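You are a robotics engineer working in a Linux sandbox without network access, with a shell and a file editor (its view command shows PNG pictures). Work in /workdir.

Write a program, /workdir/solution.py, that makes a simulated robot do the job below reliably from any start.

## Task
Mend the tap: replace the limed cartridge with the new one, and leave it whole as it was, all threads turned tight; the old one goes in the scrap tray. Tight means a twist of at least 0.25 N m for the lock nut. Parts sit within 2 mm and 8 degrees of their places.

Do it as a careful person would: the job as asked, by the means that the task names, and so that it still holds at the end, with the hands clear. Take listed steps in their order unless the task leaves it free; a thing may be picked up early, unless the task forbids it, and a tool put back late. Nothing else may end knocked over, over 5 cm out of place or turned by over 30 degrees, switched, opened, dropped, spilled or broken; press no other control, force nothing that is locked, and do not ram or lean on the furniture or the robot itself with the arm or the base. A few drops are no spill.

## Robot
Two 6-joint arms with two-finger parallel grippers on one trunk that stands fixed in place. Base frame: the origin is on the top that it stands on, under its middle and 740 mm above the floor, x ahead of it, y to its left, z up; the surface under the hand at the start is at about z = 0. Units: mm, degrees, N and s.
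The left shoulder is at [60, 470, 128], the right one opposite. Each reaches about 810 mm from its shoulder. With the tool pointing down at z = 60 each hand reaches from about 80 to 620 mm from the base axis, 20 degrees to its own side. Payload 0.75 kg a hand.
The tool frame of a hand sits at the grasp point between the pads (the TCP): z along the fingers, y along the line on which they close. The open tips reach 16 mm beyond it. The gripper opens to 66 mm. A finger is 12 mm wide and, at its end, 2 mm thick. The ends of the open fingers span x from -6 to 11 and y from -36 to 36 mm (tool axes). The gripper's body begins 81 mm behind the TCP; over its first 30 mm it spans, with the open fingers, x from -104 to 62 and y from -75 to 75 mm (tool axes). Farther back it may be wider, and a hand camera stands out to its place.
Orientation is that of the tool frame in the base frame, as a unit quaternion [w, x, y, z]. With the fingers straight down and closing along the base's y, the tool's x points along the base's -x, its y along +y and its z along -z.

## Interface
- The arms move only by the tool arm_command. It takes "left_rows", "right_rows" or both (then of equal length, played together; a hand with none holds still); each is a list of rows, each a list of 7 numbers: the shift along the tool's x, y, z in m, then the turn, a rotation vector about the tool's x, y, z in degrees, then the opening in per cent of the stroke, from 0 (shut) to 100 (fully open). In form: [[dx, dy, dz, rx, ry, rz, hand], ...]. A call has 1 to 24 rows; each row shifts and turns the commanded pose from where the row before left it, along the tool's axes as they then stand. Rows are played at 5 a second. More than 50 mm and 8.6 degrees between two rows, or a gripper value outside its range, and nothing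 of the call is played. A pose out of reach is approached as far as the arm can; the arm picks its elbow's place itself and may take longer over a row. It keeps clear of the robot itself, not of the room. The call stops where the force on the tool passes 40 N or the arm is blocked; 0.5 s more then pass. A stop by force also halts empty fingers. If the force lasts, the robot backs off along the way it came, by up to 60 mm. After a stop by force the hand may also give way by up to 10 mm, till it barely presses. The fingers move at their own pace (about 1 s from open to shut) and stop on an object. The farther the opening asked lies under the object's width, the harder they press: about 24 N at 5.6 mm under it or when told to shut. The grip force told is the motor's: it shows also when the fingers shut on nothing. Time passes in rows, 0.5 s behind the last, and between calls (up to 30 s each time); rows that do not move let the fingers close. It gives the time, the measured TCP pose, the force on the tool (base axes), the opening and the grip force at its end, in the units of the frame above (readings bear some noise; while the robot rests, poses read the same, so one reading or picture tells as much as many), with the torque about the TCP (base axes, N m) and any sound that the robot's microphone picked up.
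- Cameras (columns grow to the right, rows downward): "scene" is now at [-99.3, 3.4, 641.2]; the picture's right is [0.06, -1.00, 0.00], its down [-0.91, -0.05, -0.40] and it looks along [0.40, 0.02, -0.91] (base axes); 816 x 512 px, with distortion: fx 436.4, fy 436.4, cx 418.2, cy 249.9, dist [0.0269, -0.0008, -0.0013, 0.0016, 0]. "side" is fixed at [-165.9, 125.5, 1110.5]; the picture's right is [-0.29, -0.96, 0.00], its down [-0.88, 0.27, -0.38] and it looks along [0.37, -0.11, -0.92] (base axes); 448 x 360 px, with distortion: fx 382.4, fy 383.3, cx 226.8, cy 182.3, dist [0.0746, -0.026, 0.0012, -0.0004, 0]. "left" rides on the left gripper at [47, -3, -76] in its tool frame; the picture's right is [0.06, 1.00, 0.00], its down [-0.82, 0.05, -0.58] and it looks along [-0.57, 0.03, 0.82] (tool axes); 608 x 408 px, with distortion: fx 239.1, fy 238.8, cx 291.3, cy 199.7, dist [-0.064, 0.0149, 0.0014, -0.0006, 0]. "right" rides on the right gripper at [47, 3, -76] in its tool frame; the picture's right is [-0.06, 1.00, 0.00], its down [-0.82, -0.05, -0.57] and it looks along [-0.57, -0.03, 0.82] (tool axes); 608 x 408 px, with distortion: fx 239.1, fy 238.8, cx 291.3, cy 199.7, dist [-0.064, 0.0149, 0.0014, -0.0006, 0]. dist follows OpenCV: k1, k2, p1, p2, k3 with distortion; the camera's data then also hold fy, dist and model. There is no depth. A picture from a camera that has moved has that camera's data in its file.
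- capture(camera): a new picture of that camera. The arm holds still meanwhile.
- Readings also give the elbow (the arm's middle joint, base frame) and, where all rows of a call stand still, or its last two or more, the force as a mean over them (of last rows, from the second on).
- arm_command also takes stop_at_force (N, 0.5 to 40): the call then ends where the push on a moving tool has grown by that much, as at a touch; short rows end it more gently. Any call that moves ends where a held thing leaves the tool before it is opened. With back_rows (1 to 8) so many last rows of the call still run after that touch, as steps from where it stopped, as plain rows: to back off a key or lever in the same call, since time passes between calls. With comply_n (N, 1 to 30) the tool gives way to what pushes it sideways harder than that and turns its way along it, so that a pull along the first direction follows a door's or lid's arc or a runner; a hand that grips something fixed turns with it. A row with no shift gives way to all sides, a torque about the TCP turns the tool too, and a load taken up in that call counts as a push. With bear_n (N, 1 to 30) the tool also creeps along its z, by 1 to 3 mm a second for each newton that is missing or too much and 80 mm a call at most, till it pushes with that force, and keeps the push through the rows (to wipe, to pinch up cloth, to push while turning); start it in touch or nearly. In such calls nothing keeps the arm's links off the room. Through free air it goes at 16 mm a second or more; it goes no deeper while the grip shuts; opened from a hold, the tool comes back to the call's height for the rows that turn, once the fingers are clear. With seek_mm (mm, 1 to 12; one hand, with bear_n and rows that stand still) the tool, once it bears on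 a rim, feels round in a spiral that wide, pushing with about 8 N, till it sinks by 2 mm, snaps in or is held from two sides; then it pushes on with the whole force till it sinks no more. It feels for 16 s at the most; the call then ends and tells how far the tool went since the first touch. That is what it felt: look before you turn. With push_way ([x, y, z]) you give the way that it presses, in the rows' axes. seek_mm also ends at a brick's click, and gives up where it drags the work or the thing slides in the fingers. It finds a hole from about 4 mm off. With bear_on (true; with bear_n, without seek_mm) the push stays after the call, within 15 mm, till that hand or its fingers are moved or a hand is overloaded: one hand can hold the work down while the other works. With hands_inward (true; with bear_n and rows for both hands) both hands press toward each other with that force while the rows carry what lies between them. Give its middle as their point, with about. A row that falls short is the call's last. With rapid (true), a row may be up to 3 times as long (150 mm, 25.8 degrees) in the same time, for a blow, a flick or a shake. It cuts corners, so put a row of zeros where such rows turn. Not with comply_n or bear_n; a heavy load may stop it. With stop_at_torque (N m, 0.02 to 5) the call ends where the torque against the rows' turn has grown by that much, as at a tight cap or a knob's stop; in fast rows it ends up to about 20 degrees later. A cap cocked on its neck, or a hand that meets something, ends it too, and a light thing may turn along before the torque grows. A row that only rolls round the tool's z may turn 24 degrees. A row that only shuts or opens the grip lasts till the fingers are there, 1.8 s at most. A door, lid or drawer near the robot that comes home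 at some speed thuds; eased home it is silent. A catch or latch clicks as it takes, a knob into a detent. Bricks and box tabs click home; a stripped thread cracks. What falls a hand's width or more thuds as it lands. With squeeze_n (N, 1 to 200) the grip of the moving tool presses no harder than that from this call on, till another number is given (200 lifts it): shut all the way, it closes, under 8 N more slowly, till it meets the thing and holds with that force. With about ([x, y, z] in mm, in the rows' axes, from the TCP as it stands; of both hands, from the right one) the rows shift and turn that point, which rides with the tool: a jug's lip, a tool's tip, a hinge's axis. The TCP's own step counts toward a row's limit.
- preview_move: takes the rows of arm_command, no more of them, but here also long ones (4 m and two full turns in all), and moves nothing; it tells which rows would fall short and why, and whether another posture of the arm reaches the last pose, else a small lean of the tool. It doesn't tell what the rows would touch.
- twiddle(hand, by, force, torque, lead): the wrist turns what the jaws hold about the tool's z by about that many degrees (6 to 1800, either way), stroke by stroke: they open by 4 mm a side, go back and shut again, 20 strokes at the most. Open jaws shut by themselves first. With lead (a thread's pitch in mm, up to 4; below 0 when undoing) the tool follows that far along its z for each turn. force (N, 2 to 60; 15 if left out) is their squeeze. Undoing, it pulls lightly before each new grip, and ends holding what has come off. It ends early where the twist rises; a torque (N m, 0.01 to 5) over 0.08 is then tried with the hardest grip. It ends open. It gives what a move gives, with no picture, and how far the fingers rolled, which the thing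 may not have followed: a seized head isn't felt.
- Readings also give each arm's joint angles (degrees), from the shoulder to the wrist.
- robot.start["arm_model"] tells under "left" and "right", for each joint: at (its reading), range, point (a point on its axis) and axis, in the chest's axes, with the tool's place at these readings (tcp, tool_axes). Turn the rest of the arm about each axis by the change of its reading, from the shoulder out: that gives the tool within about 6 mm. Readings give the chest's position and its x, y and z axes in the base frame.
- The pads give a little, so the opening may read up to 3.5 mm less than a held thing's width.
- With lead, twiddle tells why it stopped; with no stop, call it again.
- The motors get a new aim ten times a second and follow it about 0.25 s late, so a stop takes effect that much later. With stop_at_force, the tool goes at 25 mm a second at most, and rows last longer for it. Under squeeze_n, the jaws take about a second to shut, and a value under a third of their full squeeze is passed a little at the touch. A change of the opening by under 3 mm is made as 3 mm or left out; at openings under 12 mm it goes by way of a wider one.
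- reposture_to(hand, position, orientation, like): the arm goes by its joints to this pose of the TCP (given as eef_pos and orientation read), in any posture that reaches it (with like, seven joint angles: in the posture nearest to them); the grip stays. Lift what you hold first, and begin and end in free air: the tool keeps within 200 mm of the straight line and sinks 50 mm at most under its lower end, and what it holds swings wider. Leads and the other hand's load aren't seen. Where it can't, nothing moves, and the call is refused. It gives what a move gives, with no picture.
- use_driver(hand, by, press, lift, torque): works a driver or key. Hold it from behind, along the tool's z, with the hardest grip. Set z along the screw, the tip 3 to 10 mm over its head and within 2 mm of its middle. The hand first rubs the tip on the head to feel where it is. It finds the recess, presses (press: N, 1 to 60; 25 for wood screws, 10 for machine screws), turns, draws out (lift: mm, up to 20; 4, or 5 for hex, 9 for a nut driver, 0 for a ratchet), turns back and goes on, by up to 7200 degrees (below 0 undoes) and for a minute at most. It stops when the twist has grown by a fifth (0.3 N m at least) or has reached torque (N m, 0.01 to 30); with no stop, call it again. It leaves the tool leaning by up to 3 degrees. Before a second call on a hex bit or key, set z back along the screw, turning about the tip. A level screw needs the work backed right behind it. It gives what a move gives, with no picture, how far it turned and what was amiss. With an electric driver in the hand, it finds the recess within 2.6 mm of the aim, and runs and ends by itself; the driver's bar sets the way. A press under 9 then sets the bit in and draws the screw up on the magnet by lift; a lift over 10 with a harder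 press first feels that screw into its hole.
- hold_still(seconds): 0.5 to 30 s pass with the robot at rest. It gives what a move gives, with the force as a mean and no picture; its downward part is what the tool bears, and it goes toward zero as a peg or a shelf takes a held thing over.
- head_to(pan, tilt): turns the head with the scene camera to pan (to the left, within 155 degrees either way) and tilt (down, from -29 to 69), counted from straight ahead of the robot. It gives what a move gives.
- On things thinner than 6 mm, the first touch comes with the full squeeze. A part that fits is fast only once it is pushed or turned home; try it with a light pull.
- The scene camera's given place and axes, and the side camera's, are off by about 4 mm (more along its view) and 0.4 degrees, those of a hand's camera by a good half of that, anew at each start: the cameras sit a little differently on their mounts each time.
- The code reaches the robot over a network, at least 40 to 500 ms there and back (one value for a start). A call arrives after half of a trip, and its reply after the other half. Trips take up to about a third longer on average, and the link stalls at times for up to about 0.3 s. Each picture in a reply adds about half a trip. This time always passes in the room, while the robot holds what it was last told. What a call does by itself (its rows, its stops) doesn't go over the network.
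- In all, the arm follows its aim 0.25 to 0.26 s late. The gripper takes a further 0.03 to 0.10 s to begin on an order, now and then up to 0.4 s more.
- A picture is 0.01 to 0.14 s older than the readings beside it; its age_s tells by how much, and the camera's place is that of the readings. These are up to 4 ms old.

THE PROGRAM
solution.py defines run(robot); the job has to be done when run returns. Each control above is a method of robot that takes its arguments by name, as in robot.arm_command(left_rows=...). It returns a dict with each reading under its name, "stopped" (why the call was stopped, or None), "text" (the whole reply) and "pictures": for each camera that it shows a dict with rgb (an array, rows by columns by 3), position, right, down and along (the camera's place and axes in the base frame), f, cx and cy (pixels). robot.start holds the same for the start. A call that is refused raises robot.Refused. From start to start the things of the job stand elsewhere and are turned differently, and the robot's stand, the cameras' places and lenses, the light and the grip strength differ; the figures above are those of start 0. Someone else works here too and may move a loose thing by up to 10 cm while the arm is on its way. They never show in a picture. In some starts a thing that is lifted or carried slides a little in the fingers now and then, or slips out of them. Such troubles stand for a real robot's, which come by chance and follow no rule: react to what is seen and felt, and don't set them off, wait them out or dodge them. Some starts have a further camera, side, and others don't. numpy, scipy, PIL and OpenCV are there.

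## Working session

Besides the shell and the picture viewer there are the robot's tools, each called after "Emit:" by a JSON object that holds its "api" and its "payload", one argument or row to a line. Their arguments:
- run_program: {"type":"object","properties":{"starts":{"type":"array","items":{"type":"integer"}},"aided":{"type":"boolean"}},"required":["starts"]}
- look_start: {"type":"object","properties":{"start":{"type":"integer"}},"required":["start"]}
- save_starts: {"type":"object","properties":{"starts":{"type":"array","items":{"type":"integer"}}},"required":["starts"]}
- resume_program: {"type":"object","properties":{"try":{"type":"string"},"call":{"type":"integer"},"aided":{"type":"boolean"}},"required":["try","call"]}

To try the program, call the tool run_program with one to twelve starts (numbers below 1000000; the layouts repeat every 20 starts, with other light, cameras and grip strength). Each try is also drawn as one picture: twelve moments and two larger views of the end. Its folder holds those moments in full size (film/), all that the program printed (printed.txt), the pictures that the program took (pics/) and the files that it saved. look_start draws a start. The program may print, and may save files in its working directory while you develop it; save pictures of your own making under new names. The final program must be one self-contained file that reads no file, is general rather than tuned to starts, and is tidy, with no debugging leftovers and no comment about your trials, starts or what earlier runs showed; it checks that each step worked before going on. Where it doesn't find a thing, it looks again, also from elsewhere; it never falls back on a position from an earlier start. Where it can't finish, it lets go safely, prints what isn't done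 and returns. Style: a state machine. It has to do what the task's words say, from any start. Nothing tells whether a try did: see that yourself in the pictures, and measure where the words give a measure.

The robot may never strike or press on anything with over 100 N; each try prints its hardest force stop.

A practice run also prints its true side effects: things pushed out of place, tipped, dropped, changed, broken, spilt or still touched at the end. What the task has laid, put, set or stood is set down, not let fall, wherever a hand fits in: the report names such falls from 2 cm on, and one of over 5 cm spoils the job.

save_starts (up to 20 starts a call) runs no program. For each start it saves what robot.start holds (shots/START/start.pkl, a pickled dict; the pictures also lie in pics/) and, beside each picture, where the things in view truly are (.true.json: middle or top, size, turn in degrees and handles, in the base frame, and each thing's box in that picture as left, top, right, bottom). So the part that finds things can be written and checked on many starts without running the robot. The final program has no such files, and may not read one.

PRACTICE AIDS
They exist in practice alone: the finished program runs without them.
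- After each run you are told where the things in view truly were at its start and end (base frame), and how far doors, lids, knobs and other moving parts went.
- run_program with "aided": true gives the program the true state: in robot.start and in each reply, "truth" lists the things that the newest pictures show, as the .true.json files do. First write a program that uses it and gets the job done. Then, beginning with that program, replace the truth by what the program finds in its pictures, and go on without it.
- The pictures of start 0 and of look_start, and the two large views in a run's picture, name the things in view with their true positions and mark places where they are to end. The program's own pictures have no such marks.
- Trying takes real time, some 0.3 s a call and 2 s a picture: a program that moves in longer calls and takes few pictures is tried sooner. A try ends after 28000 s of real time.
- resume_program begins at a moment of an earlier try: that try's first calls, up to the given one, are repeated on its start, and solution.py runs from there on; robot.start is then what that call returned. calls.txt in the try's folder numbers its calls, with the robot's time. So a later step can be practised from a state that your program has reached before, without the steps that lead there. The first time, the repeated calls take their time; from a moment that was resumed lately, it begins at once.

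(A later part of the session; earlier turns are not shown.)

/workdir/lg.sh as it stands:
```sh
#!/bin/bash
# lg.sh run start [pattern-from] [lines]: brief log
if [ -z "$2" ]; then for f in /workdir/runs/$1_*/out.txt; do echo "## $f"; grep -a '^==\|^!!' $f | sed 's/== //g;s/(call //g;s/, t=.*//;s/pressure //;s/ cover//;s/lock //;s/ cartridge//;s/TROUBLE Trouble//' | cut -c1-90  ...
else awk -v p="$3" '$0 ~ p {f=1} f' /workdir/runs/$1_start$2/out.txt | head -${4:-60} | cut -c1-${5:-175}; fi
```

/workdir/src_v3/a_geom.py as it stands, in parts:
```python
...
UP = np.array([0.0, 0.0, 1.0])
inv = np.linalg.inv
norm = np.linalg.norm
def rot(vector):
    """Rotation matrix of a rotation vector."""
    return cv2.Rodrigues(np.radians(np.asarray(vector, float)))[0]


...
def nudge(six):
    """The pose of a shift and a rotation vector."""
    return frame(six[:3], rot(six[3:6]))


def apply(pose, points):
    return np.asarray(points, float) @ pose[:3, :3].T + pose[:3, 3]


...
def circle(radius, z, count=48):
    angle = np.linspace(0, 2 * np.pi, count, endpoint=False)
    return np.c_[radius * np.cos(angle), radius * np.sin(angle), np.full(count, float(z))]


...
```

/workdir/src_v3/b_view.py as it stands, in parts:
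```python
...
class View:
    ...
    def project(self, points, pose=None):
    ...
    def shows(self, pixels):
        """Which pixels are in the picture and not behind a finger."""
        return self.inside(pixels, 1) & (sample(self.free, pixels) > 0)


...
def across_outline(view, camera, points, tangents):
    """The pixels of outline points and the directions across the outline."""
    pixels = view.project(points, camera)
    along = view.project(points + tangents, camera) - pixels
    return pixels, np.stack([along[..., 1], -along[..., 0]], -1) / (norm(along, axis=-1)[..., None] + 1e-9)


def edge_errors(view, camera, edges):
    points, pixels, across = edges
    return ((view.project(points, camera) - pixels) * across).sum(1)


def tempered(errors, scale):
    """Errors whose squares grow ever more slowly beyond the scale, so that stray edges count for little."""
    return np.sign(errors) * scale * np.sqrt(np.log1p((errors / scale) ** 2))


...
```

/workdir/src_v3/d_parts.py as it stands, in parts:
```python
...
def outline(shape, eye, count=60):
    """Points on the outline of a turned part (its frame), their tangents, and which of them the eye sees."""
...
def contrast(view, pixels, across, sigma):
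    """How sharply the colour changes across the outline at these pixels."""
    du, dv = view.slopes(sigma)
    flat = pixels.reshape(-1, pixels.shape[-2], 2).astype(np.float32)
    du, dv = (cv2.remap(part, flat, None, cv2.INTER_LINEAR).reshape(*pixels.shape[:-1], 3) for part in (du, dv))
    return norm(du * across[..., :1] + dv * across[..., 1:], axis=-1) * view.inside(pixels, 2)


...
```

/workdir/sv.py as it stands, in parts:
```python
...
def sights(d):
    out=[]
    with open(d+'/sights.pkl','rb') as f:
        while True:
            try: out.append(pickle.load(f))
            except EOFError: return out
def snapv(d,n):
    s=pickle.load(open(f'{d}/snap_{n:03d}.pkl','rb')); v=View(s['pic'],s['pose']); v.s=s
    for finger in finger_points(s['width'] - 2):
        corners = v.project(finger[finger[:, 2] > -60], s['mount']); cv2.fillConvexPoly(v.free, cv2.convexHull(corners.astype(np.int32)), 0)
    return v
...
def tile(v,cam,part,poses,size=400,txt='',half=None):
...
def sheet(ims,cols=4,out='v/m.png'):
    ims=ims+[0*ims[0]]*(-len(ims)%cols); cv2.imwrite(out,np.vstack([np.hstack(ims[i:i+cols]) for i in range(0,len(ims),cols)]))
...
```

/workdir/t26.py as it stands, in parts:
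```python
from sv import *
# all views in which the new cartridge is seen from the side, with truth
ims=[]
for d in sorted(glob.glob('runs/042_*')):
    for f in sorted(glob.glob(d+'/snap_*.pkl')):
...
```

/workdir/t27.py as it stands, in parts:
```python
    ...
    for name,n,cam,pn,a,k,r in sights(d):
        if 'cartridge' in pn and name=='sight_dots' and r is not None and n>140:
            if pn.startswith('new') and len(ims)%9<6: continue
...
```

View /workdir/v/m.png

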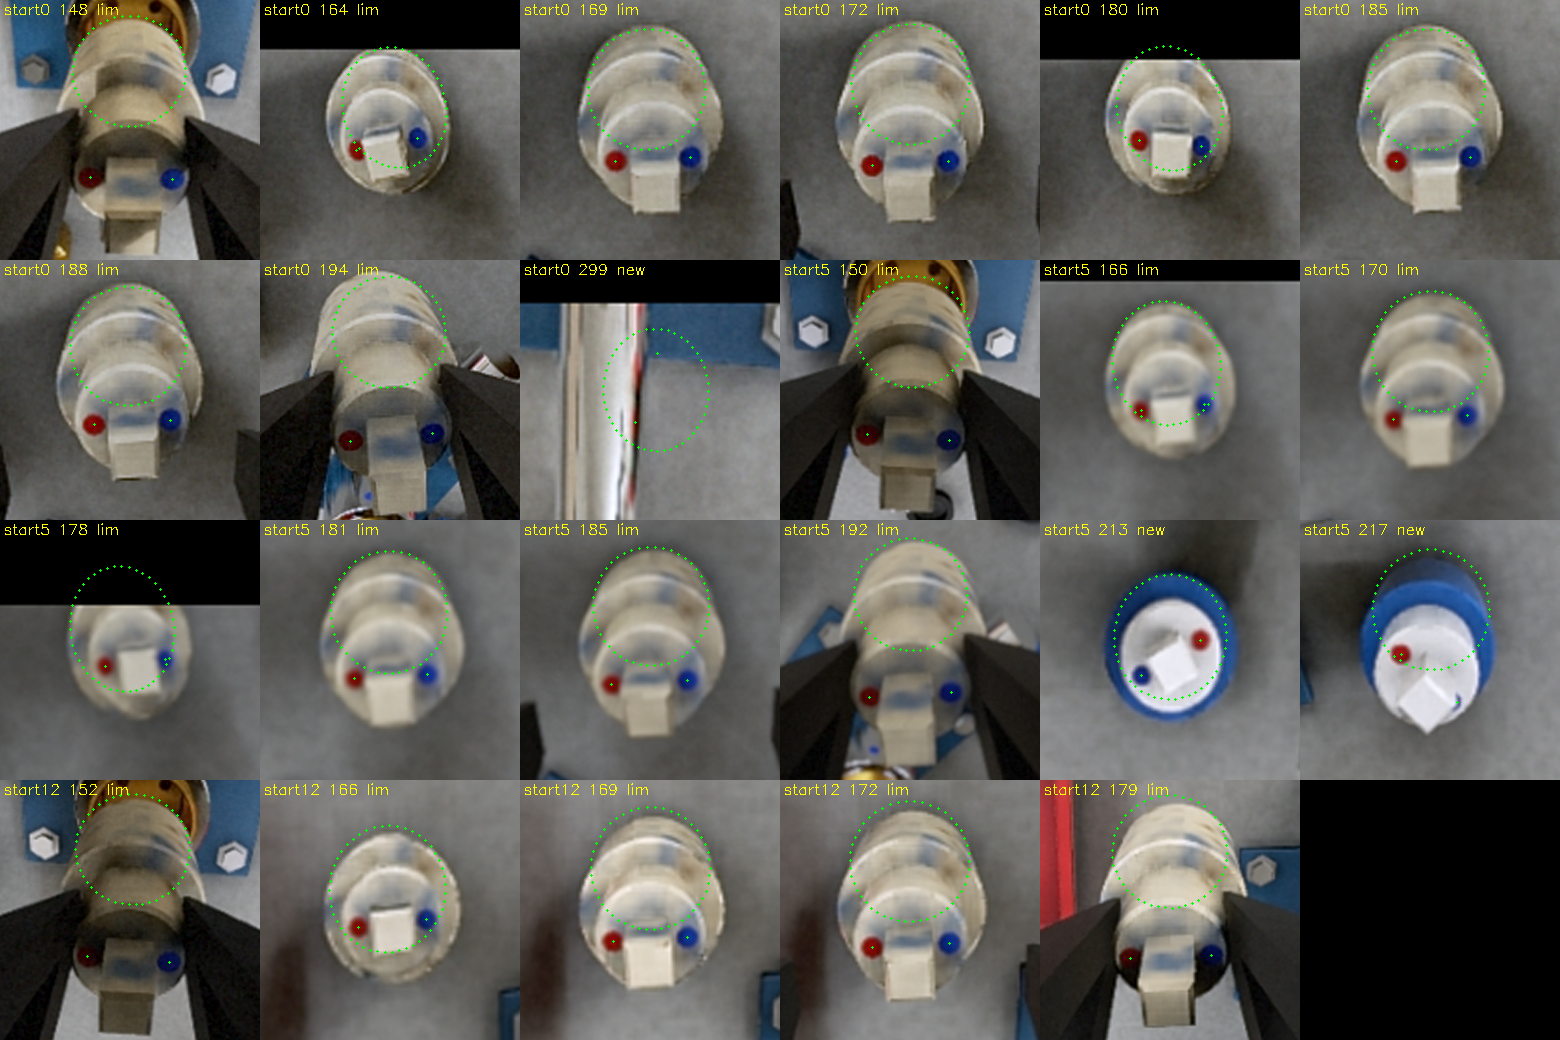

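```bash
cd /workdir && cat > t28.py <<'E'
from sv import *
def behind(points, eye, radius, low, high, order=2):
    share = np.maximum(np.linspace(low, high, 6)[:, None] - points[:, 2], 0) / (eye[2] - points[:, 2])
    return (norm((points + (eye - points) * share[..., None])[..., :2], order, axis=-1) < radius).any(0)
def cart(eye,g,count=60):
    R,z0,z1,r,z2,d,rd,s=g
    b=outline(([(R,z0),(R,z1-1),(R-1,z1)],[]),eye,count); c=outline(([(r,z1),(r,z2)],[]),eye,count)
    ring=circle(1.0,0,12); dots=np.vstack([ring*rd+[0,y,z2] for y in (d,-d)])
    sq=np.array([rot([0,0,a])@[s,t,80] for a in (0,90,180,270) for t in (-2.5,-1,1,2.5)]); sqt=np.array([rot([0,0,a])@[0,-1,0] for a in (0,90,180,270) for t in range(4)])
    pts=np.vstack([b[0],c[0],dots,sq]); tan=np.vstack([b[1],c[1],np.tile(np.cross(ring,UP),(2,1)),sqt])
    seen=~behind(pts,eye,s+0.7,z2,80,np.inf); seen[:count]&=~behind(b[0],eye,r+0.7,z1,z2); seen[-16:]=True
    return pts,tan,seen
items=[]
for d in sorted(glob.glob('runs/042_*')):
    for name,n,cam,pn,a,k,r in sights(d):
        if pn=='new cartridge' and name=='sight_dots' and r is not None and not (d.endswith('t0') and n<380) and abs(a[0][2,3]-54)>1:
            v=snapv(d,n); items.append([d,n,v,cam,r])
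print(len(items))
g=np.array([17.5,4,41,11.6,61.6,8,2.2,4.5]); X=np.zeros((len(items),6))
for it,reach in enumerate((4,3,2,1.5,1.5)):
    E=[]
    for (d,n,v,cam,r),x in zip(items,X):
        local=inv(r@nudge(x))@cam; pts,tan,seen=cart(local[:3,3],g)
        start,across=across_outline(v,local,pts,tan); steps=np.arange(-reach-.25,reach+.3,.25)
        sharp=gaussian_filter1d(contrast(v,start[:,None]+steps[None,:,None]*across[:,None],across[:,None],.8),1.5,axis=1)
        peaks=(sharp[:,1:-1]>sharp[:,:-2])&(sharp[:,1:-1]>=sharp[:,2:])&(sharp[:,1:-1]>.12)
        k=(peaks*np.sqrt(sharp[:,1:-1])*(1.5-(steps[1:-1]/reach)**2)).argmax(1)+1
        good=peaks.any(1)&seen&v.shows(start); w=np.minimum(1,sharp[np.arange(len(k)),k]/.8)[:,None]
        E.append((local[:3,3],good,(start+steps[k,None]*across)[good],(across*w)[good]))
    def errs(p):
        gg=np.r_[17.5,p[:7]]; out=[]
        for (d,n,v,cam,r),x,(eye,good,px,ac) in zip(items,p[7:].reshape(-1,6),E):
            pts=cart(eye,gg)[0][good]; intable=cam is not None and abs(r[2,2]-1)<1e-6
            out+= [tempered(edge_errors(v,inv(r@nudge(x))@cam,(pts,px,ac)),.5), x/([9,9,9,.2,.2,9] if intable else [9,9,9,3,5,9])]
        return np.r_[np.concatenate(out),(gg[4]-61.6)*10]
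    from scipy.sparse import lil_matrix
    m=sum(e[1].sum()+6 for e in E)+1; S=lil_matrix((m,7+6*len(items))); S[:,:7]=1; o=0
    for i,e in enumerate(E): S[o:o+e[1].sum()+6,7+6*i:13+6*i]=1; o+=e[1].sum()+6
    p=least_squares(errs,np.r_[g[1:],X.ravel()],jac_sparsity=S,max_nfev=12).x; g=np.r_[17.5,p[:7]]; X=p[7:].reshape(-1,6); print(g)
ims=[]
for (d,n,v,cam,r),x in zip(items,X):
    pose=r@nudge(x); print(d[9:],n,pose[:3,3].round(1),np.degrees(pose[:2,2]).round(1),x.round(1))
    c=v.project(apply(pose,[0,0,40]),cam); h=1.7*norm(v.project(apply(pose,circle(17.5,40)),cam)-c,axis=1).max(); k=400/(2*h); M=np.array([[k,0,200-k*c[0]],[0,k,200-k*c[1]]])
    im=cv2.warpAffine((255*(np.clip(v.rgb,0,255)/255)**.6).astype(np.uint8)[:,:,::-1],M,(400,400),flags=cv2.INTER_CUBIC)
    loc=inv(pose)@cam; pts,_,seen=cart(loc[:3,3],g)
    for q in v.project(pts[seen],loc): cv2.circle(im,tuple((M@[*q,1]).round().astype(int)),1,(0,255,0),-1)
    ims.append(im)
sheet(ims[::max(1,len(ims)//12)][:12],4)
E
python3 t28.py
```

```text
32
[17.5   3.91 41.36 12.11 61.59  8.02  2.05  4.27]
[17.5   4.39 41.41 12.07 61.55  7.99  2.07  4.11]
[17.5   4.6  41.45 12.06 61.53  7.98  2.07  3.99]
[17.5   4.56 41.46 12.06 61.53  7.97  2.08  3.95]
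[17.5   4.57 41.47 12.06 61.52  7.97  2.07  3.95]
start0 382 [324.9 268.5   1.4] [-0.  0.] [ 0.2 -0.   1.3 -0.  -0.   0.4]
start0 385 [325.2 268.5   1.7] [-0.1  0.1] [ 0.5 -0.2  0.9 -0.1 -0.1 -0.3]
start0 388 [324.8 268.7   1.6] [-0.2  0.1] [ 0.4 -0.1  0.3 -0.  -0.2  0.1]
start0 396 [ 1.1  0.2 63.2] [-1.4  0. ] [ 0.5  0.1 -1.8  0.  -1.4  0.5]
start12 200 [ 76.2 215.8  -0.3] [ 0.1 -0.1] [ 0.2 -0.1 -0.2 -0.1 -0.1  0.1]
start12 204 [ 76.8 214.8   0.4] [0.1 0.1] [ 0.2  0.1  0.1  0.1 -0.1 -0.1]
start12 207 [ 77.  215.   -0.1] [0.1 0.1] [-0.   0.  -0.8  0.1 -0.1 -0.2]
start12 216 [ 1.4 -0.5 64. ] [-1.3  0.8] [ 0.   0.6 -2.5  0.8 -1.3 -0.8]
start2 203 [272.1 117.7   0.6] [0. 0.] [-0.2 -0.1 -0.4 -0.   0.   0.4]
start2 206 [272.6 117.3   0.3] [-0. -0.] [-1.4 -0.3 -4.  -0.  -0.  -0.9]
start2 209 [272.3 117.5   0.2] [-0.  -0.1] [-1.4 -0.3 -3.5  0.  -0.1 -0.7]
start2 217 [-0.1 -0.1 65.2] [-0.6  0.3] [-1.7 -0.2 -3.6  0.5 -0.5 -1.2]
start2 264 [-0.6  0.6 64.7] [ 0.  -0.4] [-0.6 -0.6 -0.9 -0.4 -0.   0.2]
start5 213 [141.1 219.2   0.5] [ 0. -0.] [ 0.1  0.   0.6 -0.  -0.   0.2]
start5 217 [141.4 219.4  -1.2] [-0. -0.] [ -3.   -1.6 -10.9   0.    0.   -0.9]
start5 220 [141.5 219.4  -0.8] [-0. -0.] [-3.4 -1.6 -9.7  0.   0.  -2.5]
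start5 228 [-2.   0.3 71.3] [-0.4 -0.2] [-3.  -1.8 -6.7  0.1 -0.4 -3.8]
start5 229 [-2.1  0.3 71.3] [-0.3 -0.2] [-3.  -1.8 -6.6  0.1 -0.4 -3.8]
start5 240 [322.9 168.7  -1.3] [ 0. -0.] [-0.3 -0.  -0.9  0.   0.   0.3]
start5 243 [323.2 168.4  -0.9] [-0.1 -0.1] [ 0.   0.  -0.3  0.1 -0.1  0.2]
start5 246 [323.1 168.6  -1.2] [-0.1 -0.1] [-0.2  0.  -0.8  0.1 -0.1  0. ]
start5 254 [ 1.3 -0.3 61.9] [-0.3  0.3] [-0.1  0.5 -0.7  0.3 -0.3 -0.2]
start7 203 [194.3 270.6   0.2] [0.1 0. ] [-0.1 -0.1 -1.2 -0.1  0.   1.5]
start7 206 [194.6 270.4  -0.1] [-0.   0.1] [-1.2 -0.2 -4.4 -0.  -0.1 -1.7]
start7 209 [194.3 270.3  -0.5] [-0.  0.] [-1.5 -0.3 -4.4 -0.  -0.1 -1.3]
start7 217 [ 0.5  0.1 65.5] [-0.7  0.2] [-1.   0.1 -2.6  0.5 -0.6 -1.9]
start7 258 [ 0.5  1.  65.1] [-0.6 -0.7] [-0.3 -0.7 -1.7 -0.4 -0.8 -0.7]
start7 300 [ 0.1  1.1 65.6] [-0.2 -0.9] [-0.8 -1.1 -2.1 -0.7 -0.5 -0.4]
start9 158 [337.4 112.7   0.7] [-0. -0.] [-0.1 -0.   0.9 -0.   0.   0.3]
start9 162 [338.3 112.2  -0.1] [-0.   0.1] [-0.3  0.1 -0.9  0.1  0.1 -0.1]
start9 165 [338.3 112.3  -0.6] [-0.  0.] [-0.3  0.  -1.   0.   0.  -0. ]
start9 174 [ 0.5 -0.2 61. ] [-0.4  0.5] [ 0.1  0.4 -0.3  0.5 -0.3 -0.5]
```

View /workdir/v/m.png

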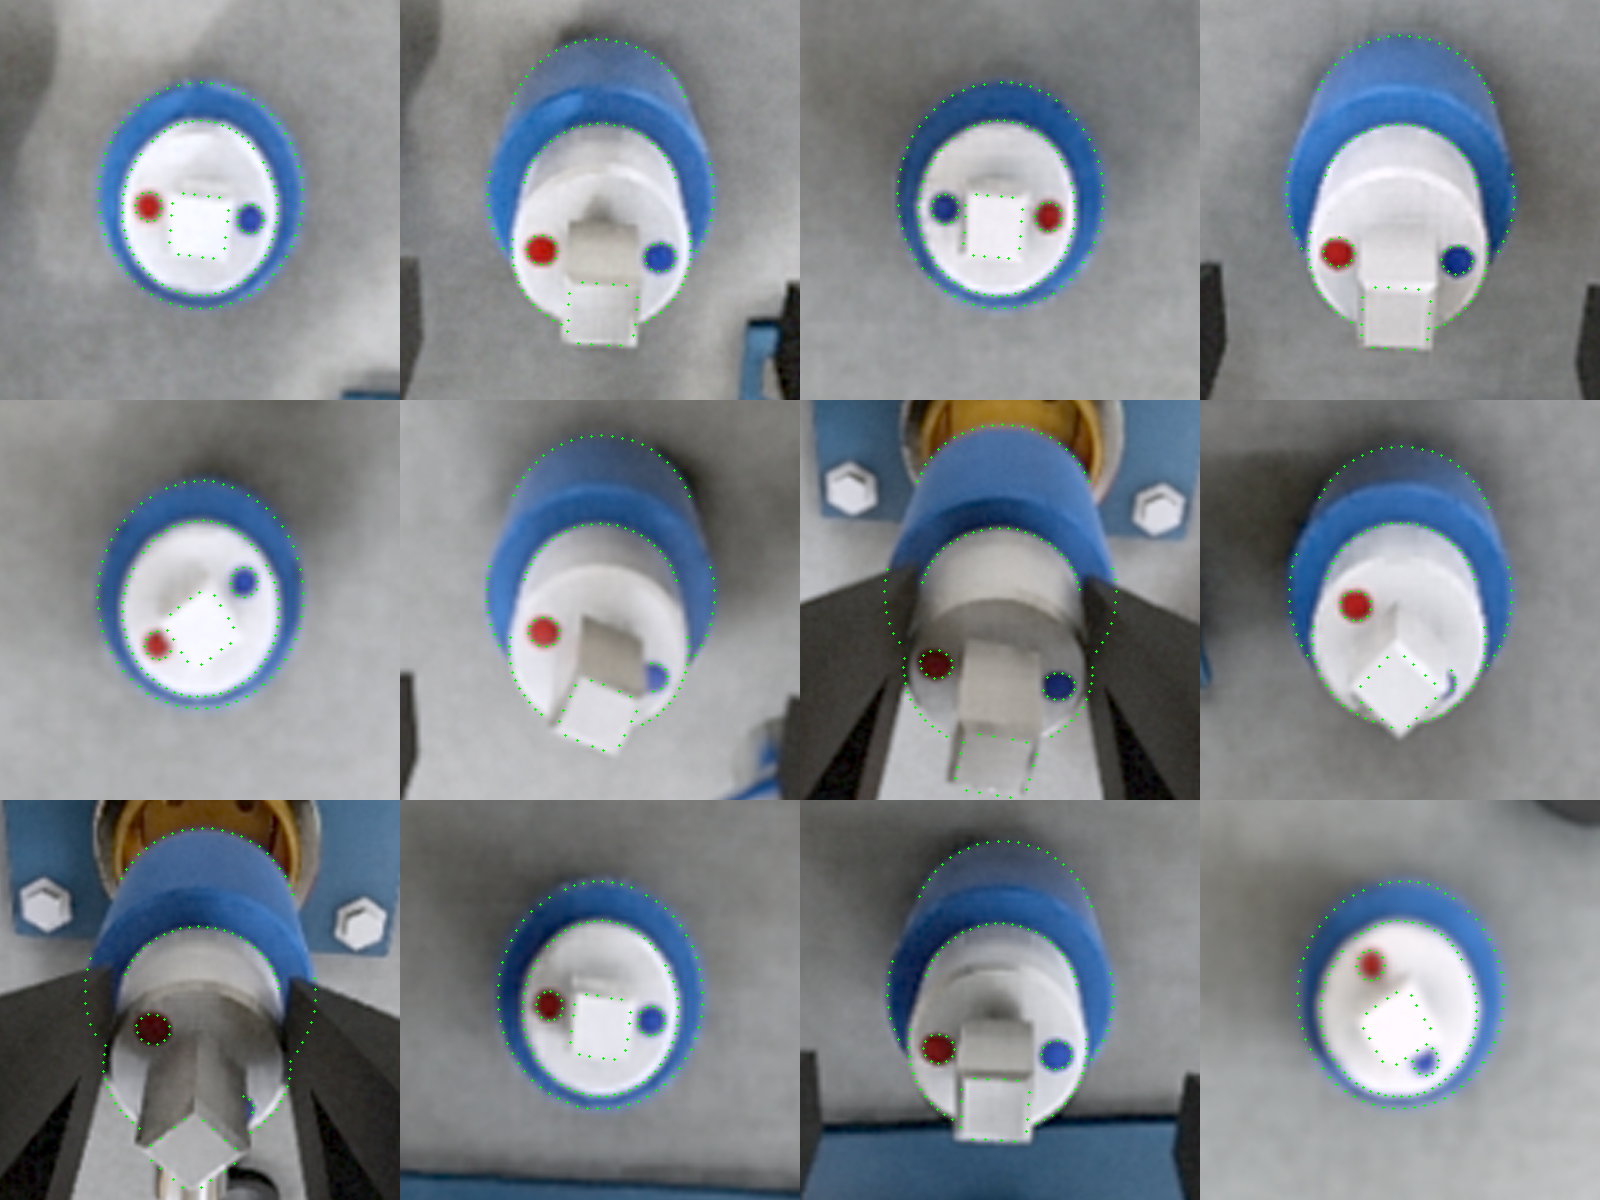

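```bash
cd /workdir && ./lg.sh 042 5 '== fetch limed' 42 190 | sed 's/  */ /g'; ./lg.sh 042 0 '== fetch limed' 22 190 | sed 's/  */ /g'
```

```text
== fetch limed cartridge (call 163, t=3)
 [164] r1 opening=66 [65.3 -640.8 324.6][-0.7 -0.] y0.3 F=[0 0 0] Mz=-0.03 w=65.9 
 [165] r22 [-100.9 -54. 167.3][2.2 10.1] y46.4 F=[-1 -9 -2] Mz=-0.03 w=65.9 
 [166] LOOK limed cartridge=[-113. -73.1 40. ]/135.0
 sight_dots limed cartridge: [-113.9 -71. -0.8][0. 0.] y-133.4
 [167] r3 [-101.8 -53.3 175.6][2.2 11.5] y46.7 F=[-1 -8 -3] Mz=-0.08 w=65.9 
 [168] r2 [-111.7 -71.2 179.6][0.4 7.1] y46.7 F=[ 0 0 -2] Mz=0.09 w=65.9 
 [169] r5 sforce=12 [-112.2 -67.9 118.5][0.2 0.6] y46.7 F=[-1 -7 0] Mz=0.11 w=65.9 
 [170] LOOK limed cartridge=[-113. -73.1 40. ]/135.0
 sight_dots limed cartridge: [-114.4 -71.5 -0.2][0. 0.] y-133.8
 [171] r1 opening=40.6 [-112.4 -68.1 118.9][0.1 0.4] y46.6 F=[ 0 -3 0] Mz=0.01 w=40.9 
 [172] r3 sforce=12 [-113.2 -70.2 90.8][-0.2 -1.1] y46.2 F=[-1 -7 -2] Mz=-0.03 w=40.9 STOP row 3 (right hand): the force on the tool changed by as {'stopped in row 3 (right hand)': "the forc
 [173] r1 sforce=12 [-112.9 -69.1 93.6][-0. -0.6] y46.2 F=[ 0 -4 0] Mz=0.01 w=40.9 STOP row 1 (right hand): the force on the tool changed by as {'stopped in row 1 (right hand)': "the force 
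!! TROUBLE Trouble something is in the way to the limed cartridge
== recover limed cartridge (call 173, t=318)
 [174] r1 opening=54.9 [-113.1 -69.6 95.3][-0.1 -0.8] y46.2 F=[ -1 -11 -1] Mz=-0.01 w=55.0 
 [175] r10 [-113.3 -68.3 168.4][0.5 6.1] y46.4 F=[ 0 -1 -2] Mz=-0.02 w=55.0 
== fetch limed cartridge (call 175, t=323)
 [176] r1 opening=66 [-113.1 -68.4 174.2][0.7 6.6] y46.4 F=[-1 -4 -2] Mz=-0.05 w=65.9 
 [177] r2 [-91.3 -52.7 192.][1.8 13.1] y46.7 F=[0 0 0] Mz=-0.03 w=65.9 
 [178] LOOK limed cartridge=[-113. -73.1 40. ]/135.0
 sight_dots limed cartridge: [-113.6 -71. -0.5][0. 0.] y-133.1
 [179] r3 [-117.4 -69. 176.9][0.7 7.4] y47.6 F=[ 2 12 3] Mz=0.09 w=65.9 
 [180] r4 sforce=12 [-111.8 -68.6 126.4][0.1 1.3] y46.7 F=[1 2 2] Mz=0.05 w=65.9 
 [181] LOOK limed cartridge=[-113. -73.1 40. ]/135.0
 sight_dots limed cartridge: [-114.5 -71.3 -0.4][0. 0.] y-133.8
 [182] r1 opening=40.6 [-111.7 -69. 124.3][0.1 1.] y46.6 F=[0 1 1] Mz=0.04 w=40.9 
 [183] r2 sforce=12 [-113.8 -70.9 91.3][-0.2 -0.7] y46.3 F=[1 8 2] Mz=0.01 w=40.9 STOP row 2 (right hand): the force on the tool changed by as {'stopped in row 2 (right hand)': "the force on
 [184] r1 sforce=12 [-114.1 -69.5 100.2][-0.1 0.] y46.2 F=[2 8 2] Mz=0.07 w=40.9 
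 [185] LOOK limed cartridge=[-113. -73.1 40. ]/135.0
 sight_dots limed cartridge: [-114.7 -72.1 0.1][0. 0.] y-134.1
 [186] r5 sforce=12 [-114.4 -72.9 61.7][-0.2 -0.7] y45.9 F=[ 2 14 1] Mz=0.04 w=40.9 
 [187] r2 [-113.2 -71. 62.9][0.1 -0.1] y45.6 F=[ 2 12 1] Mz=0.05 w=40.9 
 [188] r2 [-113.2 -71. 63.][0.1 -0.1] y45.6 F=[ 2 12 1] Mz=0.0 w=40.9 
 [189] r2 [-113.3 -71.4 60.7][0.1 -0.2] y45.6 F=[ 1 14 0] Mz=-0.03 w=40.9 
 [190] r1 opening=0 [-112.8 -72. 65.7][0.1 -0.3] y45.6 F=[ -2 -10 0] Mz=-0.05 w=22.7 
 [191] r13 [-111.8 -73.6 174.7][1.2 7.2] y45.8 F=[-1 -4 -3] Mz=0.05 w=22.7 
== scrap limed cartridge (call 191, t=346)
 [192] LOOK limed cartridge=[-110. -72.1 151. ]/135.0
 sight_dots limed cartridge: [1.3 -0.3 65.6][0. 0.] y-179.8
 [193] r24 [-89.5 -245.1 187.1][0.2 2.6] y-178.2 F=[1 6 0] Mz=-0.06 w=22.7 
 [194] r6 [-83.9 -284. 187.8][-0.3 1.3] y-149.6 F=[0 6 1] Mz=-0.06 w=22.7 
== fetch limed cartridge (call 161, t=3)
 [162] r1 opening=66 [64.5 -642. 324.3][-0.9 -0.] y0.2 F=[0 0 0] Mz=0.0 w=66.0 
 [163] r22 [-97.3 -55.1 168.9][2.1 10.1] y46.5 F=[-1 -8 -2] Mz=-0.03 w=66.0 
 [164] LOOK limed cartridge=[-114.2 -74.7 40. ]/136.0
 sight_dots limed cartridge: [-105.4 -87.7 8.2][0. 0.] y-128.7
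 [165] r3 [-97. -54.6 173.1][2.2 11.2] y46.6 F=[-1 -9 -3] Mz=0.11 w=66.0 
 [166] r3 [-104.4 -87.6 172.7][0.2 2.8] y51.6 F=[ 0 -3 -2] Mz=-0.05 w=66.0 
 [167] r4 sforce=12 [-104.2 -88. 158.3][0.2 1.6] y51.6 F=[-1 -8 -4] Mz=0.04 w=66.0 STOP row 2 (right hand): the force on the tool changed by as {'stopped in row 2 (right hand)': "the force o
 [168] r3 sforce=12 [-105.3 -86.8 121.4][-0.1 -0.3] y51.3 F=[0 4 2] Mz=0.04 w=66.0 
 [169] LOOK limed cartridge=[-114.2 -74.7 40. ]/136.0
 sight_dots limed cartridge: [-109.4 -84.8 5.7][0. 0.] y-129.1
 [170] r1 opening=40.6 [-105.1 -87. 120.7][-0. -0.4] y51.3 F=[ 0 -2 0] Mz=0.01 w=41.0 
 [171] r2 sforce=12 [-110. -83.5 109.5][0.1 0.1] y51.2 F=[1 7 1] Mz=0.09 w=41.0 
 [172] LOOK limed cartridge=[-114.2 -74.7 40. ]/136.0
 sight_dots limed cartridge: [-108.9 -84.1 5.7][0. 0.] y-128.9
 [173] r5 sforce=12 [-108. -84.6 70.2][-0.1 -0.3] y51.5 F=[0 3 2] Mz=-0.03 w=41.0 
 [174] r2 [-107.6 -82.9 63.1][-0.1 -0.3] y51.5 F=[0 6 1] Mz=0.04 w=41.0 
 [175] r1 opening=0 [-107.2 -82.9 62.8][0. -0.3] y51.4 F=[0 4 2] Mz=0.02 w=33.5 
!! TROUBLE Trouble the fingers missed the limed cartridge
== recover limed cartridge (call 175, t=306)
 [176] r1 opening=47.5 [-107.6 -84.6 64.7][-0.2 -0.9] y51.4 F=[ -3 -13 -1] Mz=0.01 w=47.6 
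 [177] r13 [-105.9 -83.5 174.6][0.6 5.] y51.3 F=[-2 -4 -2] Mz=0.04 w=47.6 
```

```bash
cd /workdir && grep -a -h 'STOP' runs/042_*/out.txt | grep -v storque | sed 's/  */ /g' | cut -c1-150 | head -50; cat runs/042_start5/calls.txt | sed -n '168,174p' | cut -c1-400
```

```text
 [167] r4 sforce=12 [-104.2 -88. 158.3][0.2 1.6] y51.6 F=[-1 -8 -4] Mz=0.04 w=66.0 STOP row 2 (right hand): the force on the tool changed by as {'stop
 [182] r4 sforce=12 [-102.7 -87.6 178.4][0.6 3.7] y42.3 F=[ 0 -3 -1] Mz=-0.03 w=65.6 STOP row 1 (right hand): the force on the tool changed by as {'st
 [183] r4 sforce=12 [-103.8 -88.4 156.2][0.1 1.9] y42.4 F=[0 1 1] Mz=0.0 w=65.6 STOP row 2 (right hand): the force on the tool changed by as {'stopped
 [168] r4 sforce=12 [-207. -0.9 166.6][0.2 1.] y-148.4 F=[ 2 10 2] Mz=0.03 w=65.9 STOP row 1 (right hand): the force on the tool changed by as {'stopp
 [218] l4 sforce=9 [-1.6 -1.8 177.5][0.1 0.1] y-176.0 F=[-4 5 -3] Mz=0.09 w=22.5 STOP row 3 (left hand): the force on the tool changed by as {'stopped
 [219] l3 sforce=9 [-2.5 -0.5 173.2][0.4 0.7] y-170.8 F=[-5 7 -3] Mz=0.06 w=22.5 STOP row 3 (left hand): the force on the tool changed by as {'stopped
 [265] l2 sforce=9 [-2.6 -0.1 177.7][0.2 0.4] y-176.8 F=[-6 7 -4] Mz=0.07 w=22.5 STOP row 2 (left hand): the force on the tool changed by as {'stopped
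 [266] l2 sforce=9 [-2.4 0.7 168.6][0.2 0.7] y-174.7 F=[-5 6 -3] Mz=0.08 w=22.5 STOP row 2 (left hand): the force on the tool changed by as {'stopped 
 [267] l1 sforce=9 [-1.4 0.6 167.2][0.9 0.6] y-173.1 F=[-2 4 -1] Mz=0.08 w=22.5 STOP row 1 (left hand): the force on the tool changed by as {'stopped 
 [315] l5 sforce=9 [-2.3 0.6 171.][-0. 1.2] y-179.8 F=[-3 3 -3] Mz=0.01 w=33.7 STOP row 3 (left hand): the force on the tool changed by as {'stopped i
 [316] l2 sforce=9 [-3.2 1. 155.6][-0.5 1.5] y-179.7 F=[-2 0 -3] Mz=0.0 w=33.7 STOP row 2 (left hand): the force on the tool changed by as {'stopped i
 [317] l2 sforce=9 [-3.9 1.9 154.4][-0.4 1.5] y-179.5 F=[-5 7 -2] Mz=0.01 w=33.7 STOP row 2 (left hand): the force on the tool changed by as {'stopped
 [352] l8 sforce=9 [-3.1 -1.7 161.5][-0.7 1.4] y-179.9 F=[-3 4 -3] Mz=0.02 w=46.6 STOP row 4 (left hand): the force on the tool changed by as {'stoppe
 [353] l5 sforce=9 [-4.6 -0.1 149.5][-1.2 2.] y-180.0 F=[-2 4 -3] Mz=0.01 w=46.6 STOP row 3 (left hand): the force on the tool changed by as {'stopped
 [354] l2 sforce=9 [-3.1 2.5 141.8][-1.3 1.8] y-179.5 F=[-5 6 -3] Mz=0.0 w=46.6 STOP row 2 (left hand): the force on the tool changed by as {'stopped 
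 [355] l1 sforce=9 [-3.9 2. 136.6][-1.1 1.7] y-179.6 F=[-6 7 -4] Mz=-0.01 w=46.6 STOP row 1 (left hand): the force on the tool changed by as {'stopped
 [438] l3 sforce=9 [-1.9 -0.9 168.9][-0.9 0.6] y-179.7 F=[-4 4 -3] Mz=0.02 w=53.1 STOP row 3 (left hand): the force on the tool changed by as {'stoppe
 [439] l1 sforce=9 [-2.5 0. 165.][-0.7 0.9] y-179.7 F=[-6 6 -3] Mz=-0.01 w=53.1 STOP row 1 (left hand): the force on the tool changed by as {'stopped 
 [472] l1 sforce=9 [-0.1 1.2 165.7][-0.7 1.] y-178.7 F=[-5 5 -4] Mz=-0.01 w=42.8 STOP row 1 (left hand): the force on the tool changed by as {'stopped
 [473] l2 sforce=9 [-3.8 -2. 159.3][-0.7 1.1] y-179.2 F=[ 4 -6 1] Mz=0.03 w=42.8 STOP row 2 (left hand): the force on the tool changed by as {'stopped
 [474] l3 sforce=9 [-0.8 -1.2 166.5][-0.1 0.2] y-178.9 F=[ 3 -2 2] Mz=-0.02 w=42.8 STOP row 3 (left hand): the force on the tool changed by as {'stopp
 [172] r3 sforce=12 [-113.2 -70.2 90.8][-0.2 -1.1] y46.2 F=[-1 -7 -2] Mz=-0.03 w=40.9 STOP row 3 (right hand): the force on the tool changed by as {'s
 [173] r1 sforce=12 [-112.9 -69.1 93.6][-0. -0.6] y46.2 F=[ 0 -4 0] Mz=0.01 w=40.9 STOP row 1 (right hand): the force on the tool changed by as {'stop
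 [183] r2 sforce=12 [-113.8 -70.9 91.3][-0.2 -0.7] y46.3 F=[1 8 2] Mz=0.01 w=40.9 STOP row 2 (right hand): the force on the tool changed by as {'stopp
 [28] l13 sforce=12 [87.3 141.1 42.6][0.3 -0.2] y-179.3 F=[ 2 -1 1] Mz=0.02 w=0.0 STOP row 13 (left hand): the held thing left the tool; the c {'stopp
168 310.0 s arm_command
169 313.4 s arm_command
170 313.5 s capture
171 315.3 s arm_command
172 317.0 s arm_command
173 318.4 s arm_command
174 319.9 s arm_command
```

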